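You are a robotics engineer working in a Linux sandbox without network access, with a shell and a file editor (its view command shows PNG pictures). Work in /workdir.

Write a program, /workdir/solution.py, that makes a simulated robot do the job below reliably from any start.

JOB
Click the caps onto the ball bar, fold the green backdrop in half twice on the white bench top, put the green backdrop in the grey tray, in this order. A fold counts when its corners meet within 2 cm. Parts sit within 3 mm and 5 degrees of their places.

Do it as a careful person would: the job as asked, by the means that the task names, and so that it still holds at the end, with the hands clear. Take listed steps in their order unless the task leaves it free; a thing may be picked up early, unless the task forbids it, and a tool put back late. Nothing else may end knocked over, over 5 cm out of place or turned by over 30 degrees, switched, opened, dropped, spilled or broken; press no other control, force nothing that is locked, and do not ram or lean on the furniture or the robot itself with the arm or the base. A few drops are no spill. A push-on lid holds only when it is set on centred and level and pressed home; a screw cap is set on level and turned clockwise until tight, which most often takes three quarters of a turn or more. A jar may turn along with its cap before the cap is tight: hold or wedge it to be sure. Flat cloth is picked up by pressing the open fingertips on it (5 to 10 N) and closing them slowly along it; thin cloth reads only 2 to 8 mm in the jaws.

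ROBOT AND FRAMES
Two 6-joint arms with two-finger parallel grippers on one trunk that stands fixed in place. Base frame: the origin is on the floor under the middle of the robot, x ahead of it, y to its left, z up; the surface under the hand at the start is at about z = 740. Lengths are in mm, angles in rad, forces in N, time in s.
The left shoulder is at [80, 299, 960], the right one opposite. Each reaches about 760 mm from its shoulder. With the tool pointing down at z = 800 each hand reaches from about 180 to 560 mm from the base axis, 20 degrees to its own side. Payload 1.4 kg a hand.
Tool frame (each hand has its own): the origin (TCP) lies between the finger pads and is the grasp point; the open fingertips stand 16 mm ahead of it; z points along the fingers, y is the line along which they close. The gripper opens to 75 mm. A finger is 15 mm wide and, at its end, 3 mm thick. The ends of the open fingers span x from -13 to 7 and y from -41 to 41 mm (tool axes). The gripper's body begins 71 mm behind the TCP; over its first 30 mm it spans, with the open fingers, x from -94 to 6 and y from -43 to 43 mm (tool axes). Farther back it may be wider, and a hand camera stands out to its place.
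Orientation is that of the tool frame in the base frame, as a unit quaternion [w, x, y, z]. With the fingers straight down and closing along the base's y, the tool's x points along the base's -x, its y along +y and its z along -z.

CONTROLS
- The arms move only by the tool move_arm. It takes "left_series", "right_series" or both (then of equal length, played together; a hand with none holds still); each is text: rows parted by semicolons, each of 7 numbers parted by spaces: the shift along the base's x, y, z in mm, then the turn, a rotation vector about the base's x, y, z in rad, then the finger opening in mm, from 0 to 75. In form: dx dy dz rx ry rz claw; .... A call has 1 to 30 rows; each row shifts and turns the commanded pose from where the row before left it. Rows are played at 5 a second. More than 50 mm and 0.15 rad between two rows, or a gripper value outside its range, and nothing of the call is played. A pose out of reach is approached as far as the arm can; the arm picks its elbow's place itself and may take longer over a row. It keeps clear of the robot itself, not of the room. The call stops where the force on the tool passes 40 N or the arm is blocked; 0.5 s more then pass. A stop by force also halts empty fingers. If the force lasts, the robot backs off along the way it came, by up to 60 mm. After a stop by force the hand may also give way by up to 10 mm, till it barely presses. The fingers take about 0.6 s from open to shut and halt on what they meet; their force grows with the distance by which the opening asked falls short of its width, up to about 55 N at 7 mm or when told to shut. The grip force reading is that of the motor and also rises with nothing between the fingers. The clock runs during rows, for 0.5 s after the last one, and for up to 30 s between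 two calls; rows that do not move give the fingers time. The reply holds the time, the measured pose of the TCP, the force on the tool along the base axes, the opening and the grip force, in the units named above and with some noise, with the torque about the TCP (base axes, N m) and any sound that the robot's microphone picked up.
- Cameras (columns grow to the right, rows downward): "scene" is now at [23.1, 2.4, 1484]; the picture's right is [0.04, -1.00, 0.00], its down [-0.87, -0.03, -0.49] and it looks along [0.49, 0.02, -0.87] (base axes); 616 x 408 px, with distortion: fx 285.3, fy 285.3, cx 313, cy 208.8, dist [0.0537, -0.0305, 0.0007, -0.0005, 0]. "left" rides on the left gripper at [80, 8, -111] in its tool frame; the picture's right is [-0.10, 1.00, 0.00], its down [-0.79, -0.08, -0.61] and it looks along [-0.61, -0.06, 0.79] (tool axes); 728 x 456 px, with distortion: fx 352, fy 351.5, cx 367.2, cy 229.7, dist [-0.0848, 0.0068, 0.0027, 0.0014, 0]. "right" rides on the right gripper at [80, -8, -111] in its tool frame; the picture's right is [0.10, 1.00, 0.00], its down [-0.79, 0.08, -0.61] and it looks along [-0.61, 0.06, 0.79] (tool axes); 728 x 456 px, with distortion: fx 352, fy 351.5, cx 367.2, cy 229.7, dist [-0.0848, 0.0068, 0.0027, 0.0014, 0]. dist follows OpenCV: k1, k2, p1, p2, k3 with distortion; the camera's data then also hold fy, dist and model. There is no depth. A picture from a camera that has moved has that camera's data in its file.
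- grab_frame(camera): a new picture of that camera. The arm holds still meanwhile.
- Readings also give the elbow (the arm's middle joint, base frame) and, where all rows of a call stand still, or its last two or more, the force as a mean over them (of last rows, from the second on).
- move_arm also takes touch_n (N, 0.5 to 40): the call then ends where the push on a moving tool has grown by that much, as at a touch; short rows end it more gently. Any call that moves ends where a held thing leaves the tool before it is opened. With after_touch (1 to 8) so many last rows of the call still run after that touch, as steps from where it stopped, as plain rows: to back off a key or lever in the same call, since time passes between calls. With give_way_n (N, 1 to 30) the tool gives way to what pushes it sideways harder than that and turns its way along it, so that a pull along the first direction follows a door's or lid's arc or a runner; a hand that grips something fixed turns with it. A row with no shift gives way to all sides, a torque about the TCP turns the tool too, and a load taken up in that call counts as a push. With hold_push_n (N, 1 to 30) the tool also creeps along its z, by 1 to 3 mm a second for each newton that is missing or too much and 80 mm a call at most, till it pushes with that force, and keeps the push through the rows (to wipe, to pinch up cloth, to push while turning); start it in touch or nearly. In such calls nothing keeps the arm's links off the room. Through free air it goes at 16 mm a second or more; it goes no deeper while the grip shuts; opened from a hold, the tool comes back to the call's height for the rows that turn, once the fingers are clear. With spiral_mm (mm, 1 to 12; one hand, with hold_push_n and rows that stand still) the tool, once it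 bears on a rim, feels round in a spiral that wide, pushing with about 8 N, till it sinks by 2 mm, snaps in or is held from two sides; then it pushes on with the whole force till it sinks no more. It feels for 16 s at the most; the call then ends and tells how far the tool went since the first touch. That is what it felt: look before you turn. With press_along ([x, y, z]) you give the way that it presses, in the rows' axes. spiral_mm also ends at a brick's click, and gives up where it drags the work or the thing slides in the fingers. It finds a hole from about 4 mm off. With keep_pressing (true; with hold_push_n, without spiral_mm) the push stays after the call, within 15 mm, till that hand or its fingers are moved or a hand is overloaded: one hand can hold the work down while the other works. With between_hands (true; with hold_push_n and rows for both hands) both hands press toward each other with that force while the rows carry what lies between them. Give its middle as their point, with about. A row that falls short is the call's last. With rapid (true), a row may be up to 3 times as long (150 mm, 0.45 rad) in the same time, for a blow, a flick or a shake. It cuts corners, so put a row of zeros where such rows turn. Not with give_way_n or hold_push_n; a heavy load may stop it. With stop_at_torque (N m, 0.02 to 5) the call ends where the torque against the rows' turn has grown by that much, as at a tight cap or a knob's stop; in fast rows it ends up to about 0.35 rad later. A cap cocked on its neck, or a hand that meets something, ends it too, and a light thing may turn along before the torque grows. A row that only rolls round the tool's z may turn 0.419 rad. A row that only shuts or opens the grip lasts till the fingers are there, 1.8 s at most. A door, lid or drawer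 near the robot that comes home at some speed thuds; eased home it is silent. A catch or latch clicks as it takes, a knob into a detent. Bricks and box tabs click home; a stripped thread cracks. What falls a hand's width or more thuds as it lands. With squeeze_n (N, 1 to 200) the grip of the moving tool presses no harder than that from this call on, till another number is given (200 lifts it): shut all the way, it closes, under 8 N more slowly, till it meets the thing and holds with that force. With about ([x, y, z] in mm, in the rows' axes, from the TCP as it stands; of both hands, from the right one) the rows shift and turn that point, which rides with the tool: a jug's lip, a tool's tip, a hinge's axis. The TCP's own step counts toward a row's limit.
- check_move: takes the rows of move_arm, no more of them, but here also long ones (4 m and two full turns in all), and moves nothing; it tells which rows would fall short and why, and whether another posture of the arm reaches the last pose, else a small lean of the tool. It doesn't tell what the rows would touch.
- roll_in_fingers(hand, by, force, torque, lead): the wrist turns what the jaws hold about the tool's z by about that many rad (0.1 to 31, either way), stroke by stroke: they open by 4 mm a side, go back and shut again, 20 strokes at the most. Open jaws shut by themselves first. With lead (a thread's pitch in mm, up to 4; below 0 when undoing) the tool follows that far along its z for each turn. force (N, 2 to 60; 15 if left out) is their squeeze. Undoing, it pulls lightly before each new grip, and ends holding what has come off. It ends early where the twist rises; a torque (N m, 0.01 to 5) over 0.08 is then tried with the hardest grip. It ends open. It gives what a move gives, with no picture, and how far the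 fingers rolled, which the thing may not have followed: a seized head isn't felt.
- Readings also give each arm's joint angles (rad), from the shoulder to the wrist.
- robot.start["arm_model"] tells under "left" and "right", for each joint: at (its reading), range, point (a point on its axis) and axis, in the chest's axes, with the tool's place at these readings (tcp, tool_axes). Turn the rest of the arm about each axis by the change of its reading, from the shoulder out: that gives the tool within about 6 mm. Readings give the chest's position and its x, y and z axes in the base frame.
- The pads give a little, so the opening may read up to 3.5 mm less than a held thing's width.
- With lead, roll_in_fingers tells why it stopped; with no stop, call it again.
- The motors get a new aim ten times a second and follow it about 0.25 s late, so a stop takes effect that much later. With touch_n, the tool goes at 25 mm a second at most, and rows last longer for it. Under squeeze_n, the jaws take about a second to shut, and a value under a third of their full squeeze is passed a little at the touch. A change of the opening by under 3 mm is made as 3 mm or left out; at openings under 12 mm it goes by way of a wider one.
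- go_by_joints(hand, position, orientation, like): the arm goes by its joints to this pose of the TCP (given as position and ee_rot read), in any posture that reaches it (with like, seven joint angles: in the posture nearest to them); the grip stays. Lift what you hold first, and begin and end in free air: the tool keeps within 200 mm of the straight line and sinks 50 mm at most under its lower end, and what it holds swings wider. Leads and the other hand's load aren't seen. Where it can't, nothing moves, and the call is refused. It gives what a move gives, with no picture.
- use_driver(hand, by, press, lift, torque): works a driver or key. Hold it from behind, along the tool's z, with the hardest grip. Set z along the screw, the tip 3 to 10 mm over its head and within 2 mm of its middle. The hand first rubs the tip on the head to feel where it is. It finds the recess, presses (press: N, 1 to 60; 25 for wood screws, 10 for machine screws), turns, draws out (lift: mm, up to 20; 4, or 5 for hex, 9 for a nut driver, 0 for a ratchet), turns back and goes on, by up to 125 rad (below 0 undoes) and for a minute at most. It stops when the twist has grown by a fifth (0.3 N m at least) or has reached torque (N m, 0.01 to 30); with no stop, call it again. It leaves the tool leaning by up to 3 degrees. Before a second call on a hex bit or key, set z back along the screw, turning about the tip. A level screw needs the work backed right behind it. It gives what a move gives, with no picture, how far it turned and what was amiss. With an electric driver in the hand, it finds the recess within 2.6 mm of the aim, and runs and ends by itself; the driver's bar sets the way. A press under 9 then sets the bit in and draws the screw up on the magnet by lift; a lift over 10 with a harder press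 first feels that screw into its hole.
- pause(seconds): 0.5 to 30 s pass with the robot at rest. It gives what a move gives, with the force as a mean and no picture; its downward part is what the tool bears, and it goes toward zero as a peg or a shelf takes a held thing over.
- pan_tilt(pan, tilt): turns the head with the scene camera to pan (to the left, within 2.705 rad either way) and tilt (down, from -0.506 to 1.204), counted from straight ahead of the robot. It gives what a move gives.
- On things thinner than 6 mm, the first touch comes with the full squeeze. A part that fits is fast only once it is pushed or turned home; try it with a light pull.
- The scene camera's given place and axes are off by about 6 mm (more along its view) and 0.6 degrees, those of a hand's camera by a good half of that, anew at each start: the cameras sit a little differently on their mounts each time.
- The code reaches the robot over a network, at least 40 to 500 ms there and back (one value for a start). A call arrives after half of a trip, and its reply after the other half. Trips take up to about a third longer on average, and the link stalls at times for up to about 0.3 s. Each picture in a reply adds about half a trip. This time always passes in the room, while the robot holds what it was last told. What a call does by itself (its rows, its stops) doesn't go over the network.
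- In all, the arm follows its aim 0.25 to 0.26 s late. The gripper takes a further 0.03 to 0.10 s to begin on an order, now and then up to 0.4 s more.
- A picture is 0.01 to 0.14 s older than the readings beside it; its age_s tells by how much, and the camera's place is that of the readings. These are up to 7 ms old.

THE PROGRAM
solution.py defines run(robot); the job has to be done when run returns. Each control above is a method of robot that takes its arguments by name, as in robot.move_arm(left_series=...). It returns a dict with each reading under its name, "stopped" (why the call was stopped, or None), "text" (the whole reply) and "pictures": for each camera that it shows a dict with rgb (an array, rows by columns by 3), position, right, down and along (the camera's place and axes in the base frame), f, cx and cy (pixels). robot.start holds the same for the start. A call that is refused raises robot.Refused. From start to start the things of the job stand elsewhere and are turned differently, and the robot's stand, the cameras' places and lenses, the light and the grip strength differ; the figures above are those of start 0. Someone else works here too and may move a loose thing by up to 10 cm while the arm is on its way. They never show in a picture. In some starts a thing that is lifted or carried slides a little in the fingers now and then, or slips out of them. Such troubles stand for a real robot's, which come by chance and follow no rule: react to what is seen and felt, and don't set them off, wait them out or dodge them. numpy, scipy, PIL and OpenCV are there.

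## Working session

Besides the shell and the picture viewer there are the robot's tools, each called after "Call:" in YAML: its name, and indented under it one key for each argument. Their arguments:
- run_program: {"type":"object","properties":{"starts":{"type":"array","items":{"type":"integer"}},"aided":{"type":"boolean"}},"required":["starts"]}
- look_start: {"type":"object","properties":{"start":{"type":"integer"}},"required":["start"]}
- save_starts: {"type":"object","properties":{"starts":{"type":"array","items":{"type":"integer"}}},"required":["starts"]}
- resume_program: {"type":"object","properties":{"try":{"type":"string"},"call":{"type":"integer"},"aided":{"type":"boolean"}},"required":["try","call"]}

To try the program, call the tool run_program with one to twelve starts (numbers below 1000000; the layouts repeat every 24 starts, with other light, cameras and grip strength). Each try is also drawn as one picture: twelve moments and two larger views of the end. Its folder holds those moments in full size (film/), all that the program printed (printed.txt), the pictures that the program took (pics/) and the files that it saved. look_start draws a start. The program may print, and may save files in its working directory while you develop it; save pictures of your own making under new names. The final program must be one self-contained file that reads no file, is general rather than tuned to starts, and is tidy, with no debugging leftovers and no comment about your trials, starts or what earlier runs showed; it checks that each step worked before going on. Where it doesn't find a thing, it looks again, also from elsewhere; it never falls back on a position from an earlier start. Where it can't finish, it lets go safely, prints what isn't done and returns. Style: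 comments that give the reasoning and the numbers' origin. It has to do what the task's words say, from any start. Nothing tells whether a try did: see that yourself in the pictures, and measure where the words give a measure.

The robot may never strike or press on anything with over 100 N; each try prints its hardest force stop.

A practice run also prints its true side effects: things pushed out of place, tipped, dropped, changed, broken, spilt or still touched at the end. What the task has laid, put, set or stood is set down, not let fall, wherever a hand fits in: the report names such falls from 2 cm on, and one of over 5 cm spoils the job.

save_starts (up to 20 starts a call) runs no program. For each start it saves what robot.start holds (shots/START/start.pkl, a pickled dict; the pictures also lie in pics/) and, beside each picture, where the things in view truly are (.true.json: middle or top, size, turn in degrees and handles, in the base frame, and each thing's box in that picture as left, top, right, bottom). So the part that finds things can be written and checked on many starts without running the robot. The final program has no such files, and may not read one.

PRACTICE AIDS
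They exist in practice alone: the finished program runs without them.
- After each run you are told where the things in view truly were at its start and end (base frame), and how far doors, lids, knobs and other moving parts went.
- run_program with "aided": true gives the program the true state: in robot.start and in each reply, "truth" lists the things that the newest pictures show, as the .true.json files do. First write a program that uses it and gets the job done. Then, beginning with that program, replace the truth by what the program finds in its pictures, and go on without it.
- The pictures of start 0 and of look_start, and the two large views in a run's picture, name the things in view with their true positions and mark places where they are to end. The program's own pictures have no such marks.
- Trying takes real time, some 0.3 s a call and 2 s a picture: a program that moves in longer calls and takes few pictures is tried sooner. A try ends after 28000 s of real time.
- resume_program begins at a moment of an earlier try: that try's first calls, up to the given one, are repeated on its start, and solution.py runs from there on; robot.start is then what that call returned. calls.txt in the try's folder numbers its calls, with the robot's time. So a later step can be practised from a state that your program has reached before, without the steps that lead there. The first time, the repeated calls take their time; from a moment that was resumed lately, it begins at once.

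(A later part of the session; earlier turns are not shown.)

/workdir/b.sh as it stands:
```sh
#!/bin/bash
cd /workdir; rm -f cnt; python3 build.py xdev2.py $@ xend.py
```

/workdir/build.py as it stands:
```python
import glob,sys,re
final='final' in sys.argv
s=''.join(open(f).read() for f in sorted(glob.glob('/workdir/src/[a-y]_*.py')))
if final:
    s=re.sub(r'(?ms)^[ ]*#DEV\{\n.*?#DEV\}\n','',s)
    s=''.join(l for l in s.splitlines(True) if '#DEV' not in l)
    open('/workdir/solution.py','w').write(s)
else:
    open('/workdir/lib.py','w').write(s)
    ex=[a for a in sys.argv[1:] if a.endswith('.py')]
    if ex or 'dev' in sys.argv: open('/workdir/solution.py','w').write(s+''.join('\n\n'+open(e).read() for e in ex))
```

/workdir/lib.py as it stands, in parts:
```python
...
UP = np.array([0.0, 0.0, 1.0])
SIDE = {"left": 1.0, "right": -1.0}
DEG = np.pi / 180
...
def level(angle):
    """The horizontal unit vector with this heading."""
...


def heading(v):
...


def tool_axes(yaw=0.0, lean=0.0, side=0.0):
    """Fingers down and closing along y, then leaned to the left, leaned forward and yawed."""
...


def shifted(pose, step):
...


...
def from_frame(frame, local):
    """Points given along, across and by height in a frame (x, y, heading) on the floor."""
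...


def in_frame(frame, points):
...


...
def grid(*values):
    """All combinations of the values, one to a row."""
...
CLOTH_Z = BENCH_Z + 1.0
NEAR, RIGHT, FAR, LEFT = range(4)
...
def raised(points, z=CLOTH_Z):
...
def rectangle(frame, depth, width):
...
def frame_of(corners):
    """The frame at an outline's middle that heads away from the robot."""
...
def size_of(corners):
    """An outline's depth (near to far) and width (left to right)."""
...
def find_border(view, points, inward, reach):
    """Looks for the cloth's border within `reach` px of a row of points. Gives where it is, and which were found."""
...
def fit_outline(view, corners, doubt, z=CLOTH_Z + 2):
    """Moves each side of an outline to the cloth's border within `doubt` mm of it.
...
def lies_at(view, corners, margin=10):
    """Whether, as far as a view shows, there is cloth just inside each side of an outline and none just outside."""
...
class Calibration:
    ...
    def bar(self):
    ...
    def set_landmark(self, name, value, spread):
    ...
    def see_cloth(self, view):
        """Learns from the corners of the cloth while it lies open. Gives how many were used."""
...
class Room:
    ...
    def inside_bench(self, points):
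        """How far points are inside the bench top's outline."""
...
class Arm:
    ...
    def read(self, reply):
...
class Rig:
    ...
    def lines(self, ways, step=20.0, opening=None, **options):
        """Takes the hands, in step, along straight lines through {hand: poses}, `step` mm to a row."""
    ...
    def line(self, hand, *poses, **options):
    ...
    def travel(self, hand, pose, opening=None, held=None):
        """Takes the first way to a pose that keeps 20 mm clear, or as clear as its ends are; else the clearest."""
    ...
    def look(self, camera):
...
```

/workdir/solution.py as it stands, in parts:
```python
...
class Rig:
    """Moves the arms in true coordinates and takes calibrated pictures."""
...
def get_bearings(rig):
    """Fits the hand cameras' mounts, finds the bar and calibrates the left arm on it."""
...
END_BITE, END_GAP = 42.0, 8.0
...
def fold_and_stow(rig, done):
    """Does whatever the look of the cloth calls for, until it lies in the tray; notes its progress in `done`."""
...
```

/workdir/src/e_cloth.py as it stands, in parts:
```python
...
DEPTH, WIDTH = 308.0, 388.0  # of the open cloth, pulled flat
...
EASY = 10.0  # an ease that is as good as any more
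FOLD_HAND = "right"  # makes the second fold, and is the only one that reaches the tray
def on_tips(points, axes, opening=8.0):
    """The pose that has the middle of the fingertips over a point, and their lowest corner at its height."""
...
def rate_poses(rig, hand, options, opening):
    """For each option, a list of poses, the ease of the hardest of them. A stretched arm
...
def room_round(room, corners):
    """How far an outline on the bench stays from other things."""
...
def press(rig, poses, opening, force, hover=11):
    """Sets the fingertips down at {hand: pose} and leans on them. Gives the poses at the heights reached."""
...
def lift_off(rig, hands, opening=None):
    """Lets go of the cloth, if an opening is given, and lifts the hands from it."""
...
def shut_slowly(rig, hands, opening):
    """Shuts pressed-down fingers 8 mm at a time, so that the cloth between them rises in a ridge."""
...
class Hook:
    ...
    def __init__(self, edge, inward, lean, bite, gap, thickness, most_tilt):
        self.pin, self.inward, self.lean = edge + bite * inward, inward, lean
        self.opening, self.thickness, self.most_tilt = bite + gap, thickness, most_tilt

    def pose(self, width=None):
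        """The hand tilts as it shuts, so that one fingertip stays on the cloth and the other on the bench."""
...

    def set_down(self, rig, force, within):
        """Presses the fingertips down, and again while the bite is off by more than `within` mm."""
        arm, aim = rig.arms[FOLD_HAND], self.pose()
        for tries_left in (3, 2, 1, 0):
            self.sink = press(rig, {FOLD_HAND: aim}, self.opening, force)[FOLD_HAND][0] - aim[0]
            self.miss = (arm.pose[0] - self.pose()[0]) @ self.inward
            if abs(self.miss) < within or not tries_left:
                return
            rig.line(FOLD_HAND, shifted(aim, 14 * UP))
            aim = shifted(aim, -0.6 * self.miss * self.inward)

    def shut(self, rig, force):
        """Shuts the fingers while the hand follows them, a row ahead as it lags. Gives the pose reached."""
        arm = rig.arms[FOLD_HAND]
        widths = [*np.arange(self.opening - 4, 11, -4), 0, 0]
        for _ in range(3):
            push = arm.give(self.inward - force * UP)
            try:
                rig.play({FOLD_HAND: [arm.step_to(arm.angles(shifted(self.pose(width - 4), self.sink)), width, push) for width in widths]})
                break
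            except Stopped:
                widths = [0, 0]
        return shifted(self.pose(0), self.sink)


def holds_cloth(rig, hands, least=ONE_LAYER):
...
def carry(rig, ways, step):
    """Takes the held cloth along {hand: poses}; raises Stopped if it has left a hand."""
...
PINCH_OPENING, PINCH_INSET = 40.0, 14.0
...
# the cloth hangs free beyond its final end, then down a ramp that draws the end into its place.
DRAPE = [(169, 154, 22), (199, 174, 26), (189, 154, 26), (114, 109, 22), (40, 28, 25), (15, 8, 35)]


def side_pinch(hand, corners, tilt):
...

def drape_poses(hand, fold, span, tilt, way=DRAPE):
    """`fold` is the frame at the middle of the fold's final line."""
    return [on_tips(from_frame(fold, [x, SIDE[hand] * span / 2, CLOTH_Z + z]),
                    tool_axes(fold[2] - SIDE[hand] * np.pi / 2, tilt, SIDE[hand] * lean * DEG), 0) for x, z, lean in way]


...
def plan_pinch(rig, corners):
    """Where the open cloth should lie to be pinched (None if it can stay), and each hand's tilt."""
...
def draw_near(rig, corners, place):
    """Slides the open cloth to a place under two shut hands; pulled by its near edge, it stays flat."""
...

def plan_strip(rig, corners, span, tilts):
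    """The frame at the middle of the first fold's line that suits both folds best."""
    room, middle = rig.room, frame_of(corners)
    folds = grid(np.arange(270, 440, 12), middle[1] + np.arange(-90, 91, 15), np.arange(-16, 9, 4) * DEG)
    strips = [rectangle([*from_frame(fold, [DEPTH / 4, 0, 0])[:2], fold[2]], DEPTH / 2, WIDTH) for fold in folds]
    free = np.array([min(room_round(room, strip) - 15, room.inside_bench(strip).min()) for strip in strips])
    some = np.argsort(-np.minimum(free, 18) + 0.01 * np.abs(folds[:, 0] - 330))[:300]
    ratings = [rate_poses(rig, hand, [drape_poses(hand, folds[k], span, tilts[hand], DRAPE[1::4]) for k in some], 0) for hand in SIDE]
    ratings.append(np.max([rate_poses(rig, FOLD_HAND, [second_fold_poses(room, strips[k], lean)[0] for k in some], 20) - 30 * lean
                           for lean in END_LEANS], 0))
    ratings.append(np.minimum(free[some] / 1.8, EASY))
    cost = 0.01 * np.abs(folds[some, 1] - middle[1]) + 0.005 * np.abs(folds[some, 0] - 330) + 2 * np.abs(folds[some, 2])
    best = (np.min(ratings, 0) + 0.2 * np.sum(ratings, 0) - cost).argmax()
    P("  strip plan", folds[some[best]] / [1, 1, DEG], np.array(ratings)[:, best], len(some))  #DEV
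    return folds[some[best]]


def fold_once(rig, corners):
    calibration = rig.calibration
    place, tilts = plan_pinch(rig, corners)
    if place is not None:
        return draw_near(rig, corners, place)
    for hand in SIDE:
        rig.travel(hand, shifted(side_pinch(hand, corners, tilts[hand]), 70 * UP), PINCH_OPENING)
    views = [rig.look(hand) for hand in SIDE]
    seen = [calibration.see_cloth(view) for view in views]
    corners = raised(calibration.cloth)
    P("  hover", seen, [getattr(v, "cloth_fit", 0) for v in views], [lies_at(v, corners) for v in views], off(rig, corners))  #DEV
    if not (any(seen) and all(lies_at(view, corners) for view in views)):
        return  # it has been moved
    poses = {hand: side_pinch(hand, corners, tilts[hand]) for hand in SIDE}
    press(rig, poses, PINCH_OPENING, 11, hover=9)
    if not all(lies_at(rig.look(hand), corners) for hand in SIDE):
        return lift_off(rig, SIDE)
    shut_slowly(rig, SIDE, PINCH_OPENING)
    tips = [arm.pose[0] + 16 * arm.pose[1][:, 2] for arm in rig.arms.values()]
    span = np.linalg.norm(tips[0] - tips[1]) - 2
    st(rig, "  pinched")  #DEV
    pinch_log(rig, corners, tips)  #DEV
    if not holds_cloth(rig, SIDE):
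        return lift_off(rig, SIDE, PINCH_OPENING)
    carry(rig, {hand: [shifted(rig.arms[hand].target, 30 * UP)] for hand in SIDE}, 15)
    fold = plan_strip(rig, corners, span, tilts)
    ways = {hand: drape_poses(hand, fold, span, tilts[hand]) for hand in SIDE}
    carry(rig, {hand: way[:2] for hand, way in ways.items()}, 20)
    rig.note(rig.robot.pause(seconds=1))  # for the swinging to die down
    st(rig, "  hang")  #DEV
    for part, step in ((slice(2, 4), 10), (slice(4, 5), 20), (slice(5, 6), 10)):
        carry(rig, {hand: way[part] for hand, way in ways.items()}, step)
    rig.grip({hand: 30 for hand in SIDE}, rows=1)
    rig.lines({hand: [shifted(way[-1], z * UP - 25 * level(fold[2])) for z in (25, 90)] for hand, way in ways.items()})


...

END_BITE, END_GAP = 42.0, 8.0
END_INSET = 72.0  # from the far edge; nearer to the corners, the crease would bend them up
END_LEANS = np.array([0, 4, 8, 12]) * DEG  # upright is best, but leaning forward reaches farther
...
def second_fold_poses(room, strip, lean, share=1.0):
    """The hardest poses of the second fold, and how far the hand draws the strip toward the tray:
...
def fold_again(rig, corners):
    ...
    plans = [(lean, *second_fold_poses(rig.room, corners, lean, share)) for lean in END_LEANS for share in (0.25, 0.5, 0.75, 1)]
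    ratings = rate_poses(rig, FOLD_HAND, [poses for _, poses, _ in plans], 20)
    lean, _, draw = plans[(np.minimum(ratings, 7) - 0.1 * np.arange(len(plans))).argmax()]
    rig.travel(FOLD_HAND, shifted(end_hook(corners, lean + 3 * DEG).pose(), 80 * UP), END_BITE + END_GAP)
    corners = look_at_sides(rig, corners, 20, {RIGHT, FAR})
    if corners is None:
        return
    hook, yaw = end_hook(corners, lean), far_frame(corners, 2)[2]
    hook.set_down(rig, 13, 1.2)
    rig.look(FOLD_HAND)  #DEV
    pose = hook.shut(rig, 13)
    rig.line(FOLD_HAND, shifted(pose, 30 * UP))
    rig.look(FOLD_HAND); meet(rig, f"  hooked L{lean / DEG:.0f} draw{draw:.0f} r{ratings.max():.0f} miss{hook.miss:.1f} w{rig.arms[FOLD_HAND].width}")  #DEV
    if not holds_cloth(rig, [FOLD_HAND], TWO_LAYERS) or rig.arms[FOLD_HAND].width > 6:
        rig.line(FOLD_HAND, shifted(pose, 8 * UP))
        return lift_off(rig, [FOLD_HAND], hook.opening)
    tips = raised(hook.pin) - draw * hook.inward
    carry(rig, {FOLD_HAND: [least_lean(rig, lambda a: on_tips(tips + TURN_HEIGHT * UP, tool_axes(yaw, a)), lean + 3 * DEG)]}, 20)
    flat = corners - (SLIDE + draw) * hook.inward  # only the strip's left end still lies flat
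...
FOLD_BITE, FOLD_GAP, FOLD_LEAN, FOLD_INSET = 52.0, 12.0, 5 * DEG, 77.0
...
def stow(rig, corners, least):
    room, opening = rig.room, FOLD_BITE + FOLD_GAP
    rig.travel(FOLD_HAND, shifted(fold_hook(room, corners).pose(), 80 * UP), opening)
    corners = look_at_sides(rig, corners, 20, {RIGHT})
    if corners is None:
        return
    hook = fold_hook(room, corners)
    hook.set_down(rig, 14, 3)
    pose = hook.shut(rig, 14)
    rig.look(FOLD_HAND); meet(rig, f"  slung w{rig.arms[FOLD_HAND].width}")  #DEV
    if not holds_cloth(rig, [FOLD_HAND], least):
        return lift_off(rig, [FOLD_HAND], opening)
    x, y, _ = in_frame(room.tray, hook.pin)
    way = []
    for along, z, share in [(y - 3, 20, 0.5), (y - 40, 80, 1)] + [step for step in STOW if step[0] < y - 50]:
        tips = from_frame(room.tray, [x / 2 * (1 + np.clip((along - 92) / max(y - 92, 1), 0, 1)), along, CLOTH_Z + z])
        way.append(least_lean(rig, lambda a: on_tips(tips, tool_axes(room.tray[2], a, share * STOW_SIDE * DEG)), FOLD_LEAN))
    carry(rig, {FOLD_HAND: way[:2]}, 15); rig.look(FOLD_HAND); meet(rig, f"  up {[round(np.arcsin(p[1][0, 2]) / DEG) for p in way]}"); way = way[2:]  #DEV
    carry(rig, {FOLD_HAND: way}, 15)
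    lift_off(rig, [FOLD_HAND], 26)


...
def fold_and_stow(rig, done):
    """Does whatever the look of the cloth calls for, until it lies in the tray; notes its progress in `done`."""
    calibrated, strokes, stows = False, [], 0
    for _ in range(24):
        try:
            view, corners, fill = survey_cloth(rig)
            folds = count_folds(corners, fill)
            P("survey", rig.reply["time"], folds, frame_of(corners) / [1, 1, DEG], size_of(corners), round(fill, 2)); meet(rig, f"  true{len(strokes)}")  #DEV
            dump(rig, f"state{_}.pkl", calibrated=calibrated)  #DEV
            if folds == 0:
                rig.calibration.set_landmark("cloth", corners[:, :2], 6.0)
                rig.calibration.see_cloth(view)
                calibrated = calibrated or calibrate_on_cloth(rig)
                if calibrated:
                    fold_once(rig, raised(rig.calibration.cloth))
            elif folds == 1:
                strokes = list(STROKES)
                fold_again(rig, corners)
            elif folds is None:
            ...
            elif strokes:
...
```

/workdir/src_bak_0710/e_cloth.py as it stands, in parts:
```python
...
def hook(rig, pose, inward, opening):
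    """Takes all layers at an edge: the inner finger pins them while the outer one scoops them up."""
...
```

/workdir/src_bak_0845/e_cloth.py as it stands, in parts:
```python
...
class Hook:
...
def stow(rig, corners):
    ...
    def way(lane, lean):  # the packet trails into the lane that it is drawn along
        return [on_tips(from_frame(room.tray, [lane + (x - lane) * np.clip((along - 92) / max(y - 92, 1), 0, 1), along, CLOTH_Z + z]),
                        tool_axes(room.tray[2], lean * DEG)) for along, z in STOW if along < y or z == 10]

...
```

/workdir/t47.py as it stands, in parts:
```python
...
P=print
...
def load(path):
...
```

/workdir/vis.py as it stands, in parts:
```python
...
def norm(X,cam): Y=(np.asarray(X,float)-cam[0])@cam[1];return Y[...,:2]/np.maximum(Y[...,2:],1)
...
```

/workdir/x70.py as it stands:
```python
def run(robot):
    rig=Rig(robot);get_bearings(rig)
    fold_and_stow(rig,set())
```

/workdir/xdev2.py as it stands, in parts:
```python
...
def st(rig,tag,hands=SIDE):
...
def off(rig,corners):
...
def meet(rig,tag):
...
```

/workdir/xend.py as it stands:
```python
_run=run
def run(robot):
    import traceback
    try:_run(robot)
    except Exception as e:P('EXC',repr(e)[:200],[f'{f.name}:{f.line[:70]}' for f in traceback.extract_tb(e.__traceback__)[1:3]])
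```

```bash
cd /workdir && python3 - <<'E'
s=open('src/e_cloth.py').read()
def rep(a,b,n=1):
    global s
    assert s.count(a)>=1,a
    s=s.replace(a,b)
rep("""        self.pin, self.inward, self.lean = edge + bite * inward, inward, lean
        self.opening, self.thickness, self.most_tilt = bite + gap, thickness, most_tilt
""","""        self.pin, self.inward, self.lean = edge + bite * inward, inward, lean
        self.bite, self.opening, self.thickness, self.most_tilt = bite, bite + gap, thickness, most_tilt
""")
a=s.index("    def set_down(self");b=s.index("    def shut(self")
s=s[:a]+'''    def set_down(self, rig, force, within):
        """Presses the fingertips down, and again while the hand's camera shows the bite to be
        off by more than `within` mm. False if it does not show the edge between the fingers."""
        arm, aim = rig.arms[FOLD_HAND], self.pose()
        along = np.outer(np.arange(-30, 31, 2), np.cross(self.inward, UP))
        for tries_left in range(4, -1, -1):
            self.sink = press(rig, {FOLD_HAND: aim}, self.opening, force)[FOLD_HAND][0] - aim[0]
            edge = self.pin - self.bite * self.inward + self.sink + 2 * UP + along
            found, good = find_border(rig.look(FOLD_HAND), edge, self.inward, 25)
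            if good.sum() < 8:
                return False
            self.pin = self.pin + np.median((found - edge[good, :2]) @ self.inward[:2]) * self.inward
            self.miss = (arm.pose[0] - self.pose()[0]) @ self.inward
            P("  bite", self.bite + self.miss, good.sum())  #DEV
            if abs(self.miss) < within + 0.1 * (4 - tries_left) or not tries_left:
                return True
            rig.line(FOLD_HAND, shifted(aim, 14 * UP))
            aim = shifted(aim, -0.7 * self.miss * self.inward)

'''+s[b:]
rep("""    hook.set_down(rig, 13, 1.2)
    rig.look(FOLD_HAND)  #DEV
""","""    if not hook.set_down(rig, 13, 0.7):
        return lift_off(rig, [FOLD_HAND])
""")
rep("""    hook.set_down(rig, 14, 3)
""","""    if not hook.set_down(rig, 14, 2):
        return lift_off(rig, [FOLD_HAND])
""")
# fold 1
rep("""DRAPE = [(169, 154, 22), (199, 174, 26), (189, 154, 26), (114, 109, 22), (40, 28, 25), (15, 8, 35)]
""","""DRAPE = [(169, 154, 22), (199, 174, 26), (189, 154, 26), (114, 109, 22), (40, 28, 25), (15, 8, 35)]
LAST_LEANS = np.array([35, 27, 19])  # the more lean, the flatter the fold is left; near its base an arm has less
""")
rep('''def drape_poses(hand, fold, span, tilt, way=DRAPE):
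    """`fold` is the frame at the middle of the fold's final line."""
    return [on_tips(from_frame(fold, [x, SIDE[hand] * span / 2, CLOTH_Z + z]),
                    tool_axes(fold[2] - SIDE[hand] * np.pi / 2, tilt, SIDE[hand] * lean * DEG), 0) for x, z, lean in way]
''','''def drape_poses(hand, fold, span, tilt, last_lean, way=DRAPE):
    """`fold` is the frame at the middle of the fold's final line."""
    return [on_tips(from_frame(fold, [x, SIDE[hand] * span / 2, CLOTH_Z + z]),
                    tool_axes(fold[2] - SIDE[hand] * np.pi / 2, tilt, SIDE[hand] * (lean if z > 50 else min(lean, last_lean)) * DEG), 0)
            for x, z, lean in way]
''')
a=s.index("def plan_strip(");b=s.index("    carry(rig, {hand: way[:2] for hand")
s=s[:a]+'''def plan_strip(rig, corners, span, tilts):
    """Each hand's way to lay the strip down where it suits both folds best, and the strip's heading."""
    room, middle = rig.room, frame_of(corners)
    folds = grid(np.arange(270, 440, 12), middle[1] + np.arange(-90, 91, 10), np.arange(-16, 9, 4) * DEG)
    strips = [rectangle([*from_frame(fold, [DEPTH / 4, 0, 0])[:2], fold[2]], DEPTH / 2, WIDTH) for fold in folds]
    free = np.array([min(room_round(room, strip) - 15, room.inside_bench(strip).min()) for strip in strips])
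    some = np.argsort(-np.minimum(free, 18) + 0.01 * np.abs(folds[:, 0] - 330))[:min(300, max((free > 0).sum(), 10))]
    leans = {hand: np.array([rate_poses(rig, hand, [drape_poses(hand, folds[k], span, tilts[hand], lean, DRAPE[1::4]) for k in some], 0)
                             - 0.4 * (LAST_LEANS[0] - lean) for lean in LAST_LEANS]) for hand in SIDE}
    ratings = [leans[hand].max(0) for hand in SIDE]
    ratings.append(np.max([rate_poses(rig, FOLD_HAND, [second_fold_poses(room, strips[k], lean)[0] for k in some], 20) - 30 * lean
                           for lean in END_LEANS], 0))
    ratings.append(np.minimum(free[some] / 1.8, EASY))
    cost = 0.01 * np.abs(folds[some, 1] - middle[1]) + 0.005 * np.abs(folds[some, 0] - 330) + 2 * np.abs(folds[some, 2])
    best = (np.min(ratings, 0) + 0.2 * np.sum(ratings, 0) - cost).argmax()
    fold = folds[some[best]]
    P("  strip plan", fold / [1, 1, DEG], np.array(ratings)[:, best], len(some), [LAST_LEANS[leans[h][:, best].argmax()].item() for h in SIDE])  #DEV
    return {hand: drape_poses(hand, fold, span, tilts[hand], LAST_LEANS[leans[hand][:, best].argmax()]) for hand in SIDE}, fold[2]


def fingertips(arm):
    return arm.pose[0] + 16 * arm.pose[1][:, 2]


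def off_middle(rig, corners):
    """For each hand, how far the middle of its side lies beyond its fingertips, as its own camera
    sees it; infinite where that does not see both the near and the far edge."""
    misses = {}
    for hand, ends in (("left", [0, 3]), ("right", [1, 2])):
        tips = fingertips(rig.arms[hand])
        found, seen = fit_outline(rig.look(hand), corners, 16, tips[2])
        misses[hand] = (found[ends].mean(0) - tips) @ level(frame_of(corners)[2]) if {NEAR, FAR} <= seen else np.inf
    P("  middle", np.array(list(misses.values())))  #DEV
    return misses


def pinch_sides(rig, corners, tilts, fussy):
    """Pinches the middles of the cloth's sides. A ridge that rises off the middle would leave the
    corners twice as far apart, so the hands check it before and after. True if both hold."""
    aims, ahead = {hand: side_pinch(hand, corners, tilts[hand]) for hand in SIDE}, level(frame_of(corners)[2])
    for tries_left in (2, 1, 0):
        press(rig, aims, PINCH_OPENING, 11, hover=9)
        misses = off_middle(rig, corners)
        if np.isinf(list(misses.values())).any():
            if fussy or not all(lies_at(rig.look(hand), corners) for hand in SIDE):
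                return lift_off(rig, SIDE)
            break
        if np.abs(list(misses.values())).max() < 2.5 or not tries_left:
            break
        rig.lines({hand: [shifted(aim, 14 * UP)] for hand, aim in aims.items()})
        aims = {hand: shifted(aim, 0.7 * misses[hand] * ahead) for hand, aim in aims.items()}
    shut_slowly(rig, SIDE, PINCH_OPENING)
    st(rig, "  pinched")  #DEV
    gathered = corners + np.outer([1, 1, -1, -1], 14 * ahead)  # the ridge takes up 28 mm
    if holds_cloth(rig, SIDE) and (not fussy or np.abs(list(off_middle(rig, gathered).values())).max() < 4):
        return True
    return lift_off(rig, SIDE, PINCH_OPENING)


def fold_once(rig, corners, fussy):
    calibration = rig.calibration
    place, tilts = plan_pinch(rig, corners)
    if place is not None:
        return draw_near(rig, corners, place)
    for hand in SIDE:
        rig.travel(hand, shifted(side_pinch(hand, corners, tilts[hand]), 70 * UP), PINCH_OPENING)
    views = [rig.look(hand) for hand in SIDE]
    seen = [calibration.see_cloth(view) for view in views]
    corners = raised(calibration.cloth)
    P("  hover", seen, [getattr(v, "cloth_fit", 0) for v in views], [lies_at(v, corners) for v in views], off(rig, corners))  #DEV
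    if not (any(seen) and all(lies_at(view, corners) for view in views)):
        return  # it has been moved
    if not pinch_sides(rig, corners, tilts, fussy):
        return
    # The hands also take up any wrinkle: sagging, the cloth would drag on the bench.
    span = np.linalg.norm(fingertips(rig.arms["left"]) - fingertips(rig.arms["right"])) + np.clip(WIDTH - size_of(corners)[1], 0, 12) - 2
    carry(rig, {hand: [shifted(rig.arms[hand].target, 30 * UP)] for hand in SIDE}, 15)
    ways, yaw = plan_strip(rig, corners, span, tilts)
'''+s[b:]
rep("25 * level(fold[2]))","25 * level(yaw))")
rep("""    st(rig, "  hang")  #DEV
""","""    st(rig, "  hang"); rig.look("scene"); meet(rig, f"  span{span:.0f}")  #DEV
""")
rep("fold_once(rig, raised(rig.calibration.cloth))","fold_once(rig, raised(rig.calibration.cloth), turn_number < 4)")
rep("for _ in range(24):","for turn_number in range(24):")
rep('f"state{_}.pkl"','f"state{turn_number}.pkl"')
rep("""    x, y, _ = in_frame(room.tray, hook.pin)
""","""    x, y, _ = in_frame(room.tray, hook.pin)
    lane = (x + DEPTH / 4 - FOLD_INSET) / 2
""")
rep("[x / 2 * (1 + np.clip((along - 92) / max(y - 92, 1), 0, 1)), along","[lane + (x - lane) * np.clip((along - 92) / max(y - 92, 1), 0, 1), along")
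rep("END_BITE, END_GAP = 42.0, 8.0","END_BITE, END_GAP = 41.3, 8.7")
open('src/e_cloth.py','w').write(s)
E
./b.sh x70.py; cat > t49.py <<'E'
import json,time
from t47 import *
rig0=load('runs/197_start18/state1.pkl')
for s in range(24):
    th={t['name']:t for t in json.load(open(f'shots/{s}/pics/000_scene.true.json'))['things']}
    rig=rig0;room=rig.room;bar=th['ball bar']['centre'];cal=rig.calibration
    cal.set_landmark('bar',np.array([bar[0],bar[1],0.]),[1,1,.01]);room.frame=cal.bar.copy()
    t=th['tray'];room.tray=np.array([*t['top'][:2],(t['yaw']+90)*DEG]);c=raised(th['green backdrop']['own_corners'])
    k=np.argmin(c[:,0]-c[:,1]);c=np.roll(c,-k,0)
    import io,contextlib
    f=io.StringIO()
    with contextlib.redirect_stdout(f):
        t0=time.time();place,tilts=plan_pinch(rig,c)
        if place is not None:c=place;p2,tilts=plan_pinch(rig,c)
        plan_strip(rig,c,356,tilts)
    print(s,bar[:2],room.tray[:2],'drawn' if place is not None else '',[round(t/DEG) for t in tilts.values()],f.getvalue().splitlines()[-1][12:],round(time.time()-t0,1))
E
python3 t49.py
```

```text
0 [383.0, 290.0] [ 412. -342.]  [0, 0]  [366.   33.8   0. ] [10. 10. 10. 10.] 300 [35, 35] 2.0
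1 [433.0, 290.0] [ 464. -370.]  [0, 0]  [354.   12.8   0. ] [10. 10. 10. 10.] 300 [35, 35] 2.2
2 [483.0, 340.0] [ 565. -274.] drawn [0, 0]  [354.   81.5   0. ] [ 5.6 10.   5.6 10. ] 275 [27, 35] 1.8
3 [433.0, 390.0] [ 536. -239.]  [0, 0]  [318.  134.2  -8. ] [ 3.3  6.8  3.7 10. ] 300 [19, 27] 1.7
4 [483.0, 290.0] [ 534. -341.] drawn [0, 0]  [354.   21.5   0. ] [10. 10. 10. 10.] 300 [35, 35] 2.1
5 [383.0, 290.0] [ 395. -358.]  [0, 0]  [366.   29.5   0. ] [10. 10. 10. 10.] 300 [35, 35] 2.1
6 [383.0, 290.0] [ 404. -333.]  [0, 0]  [354.   22.5   4. ] [10. 10. 10. 10.] 300 [35, 35] 2.1
7 [483.0, 290.0] [ 553. -377.] drawn [0, 0]  [366.   25.7   0. ] [10. 10. 10. 10.] 300 [35, 35] 2.2
8 [533.0, 190.0] [ 537. -461.] drawn [0, 0]  [378.  -61.5   0. ] [10. 10. 10. 10.] 291 [35, 35] 2.0
9 [433.0, 340.0] [ 513. -323.] drawn [0, 0]  [354.   68.5 -16. ] [10. 10. 10. 10.] 300 [35, 35] 2.2
10 [383.0, 290.0] [ 436. -350.]  [0, 0]  [354.   30.2  -8. ] [10. 10. 10. 10.] 300 [35, 35] 2.0
11 [533.0, 240.0] [ 524. -404.] drawn [0, 0]  [378.   -9.7   0. ] [10. 10. 10. 10.] 233 [35, 35] 1.7
12 [433.0, 340.0] [ 549. -313.]  [0, 0]  [342.   74.5  -8. ] [ 6.8 10.   7.9 10. ] 300 [27, 35] 1.9
13 [483.0, 290.0] [ 487. -348.]  [0, 0]  [366.   32.2   0. ] [10. 10. 10. 10.] 300 [35, 35] 2.0
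14 [483.0, 340.0] [ 507. -312.] drawn [0, 0]  [342.   62.5  -4. ] [ 6.8 10.  10.  10. ] 300 [27, 35] 2.0
15 [483.0, 290.0] [ 506. -340.] drawn [0, 0]  [366.   43.5  -8. ] [10.  10.  10.   9.7] 287 [35, 35] 2.2
16 [483.0, 340.0] [ 548. -310.]  [0, 12]  [354.   23.8   8. ] [10.  10.   7.9 10. ] 300 [35, 35] 2.0
17 [383.0, 340.0] [ 390. -287.]  [0, 0]  [342.   80.5  -8. ] [ 6.8 10.   7.9 10. ] 300 [27, 35] 2.0
18 [483.0, 390.0] [ 554. -236.] drawn [0, 0]  [318.  144.5  -4. ] [-0.9  6.8 -1.   0.8] 275 [19, 27] 1.6
19 [433.0, 290.0] [ 502. -354.]  [0, 6]  [354.   22.5   0. ] [10. 10. 10. 10.] 300 [35, 35] 2.2
20 [433.0, 290.0] [ 511. -373.] drawn [0, 0]  [354.   21.5   0. ] [10. 10. 10. 10.] 300 [35, 35] 2.3
21 [483.0, 340.0] [ 559. -289.] drawn [0, 0]  [342.   46.5   4. ] [ 6.8 10.   7.9 10. ] 300 [27, 35] 2.0
22 [483.0, 290.0] [ 598. -346.] drawn [0, 0]  [354.   28.5  -4. ] [ 9.7 10.  10.   8.6] 300 [35, 35] 2.1
23 [483.0, 290.0] [ 508. -344.]  [0, 0]  [366.   36.5   0. ] [10.  10.   9.9 10. ] 300 [35, 35] 2.0
```

```bash
cd /workdir && cat >> xdev2.py <<'E'
def by_start(L):
    import os
    S=int(os.getcwd().split('start')[-1]);kw={}
    for starts,k in L:
        if S in starts:kw.update(k)
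    globals().update(kw);P('VARIANT',kw)
E
cat > x70.py <<'E'
def run(robot):
    by_start(VAR)
    rig=Rig(robot);get_bearings(rig)
    fold_and_stow(rig,set())
E
cat > xv.py <<'E'
VAR=[((3,19,12,16,22,1),dict(FOLD_INSET=35.)),((18,9,14,21,8,20),dict(FOLD_INSET=52.)),
((3,18,12,14,22,8),dict(END_BITE=40.5,END_GAP=9.5)),((19,9,16,21,1,20),dict(END_BITE=41.5,END_GAP=8.5))]
E
./b.sh x70.py xv.py; python3 -c "exec(open('solution.py').read())"
```

```text
(no output)
```

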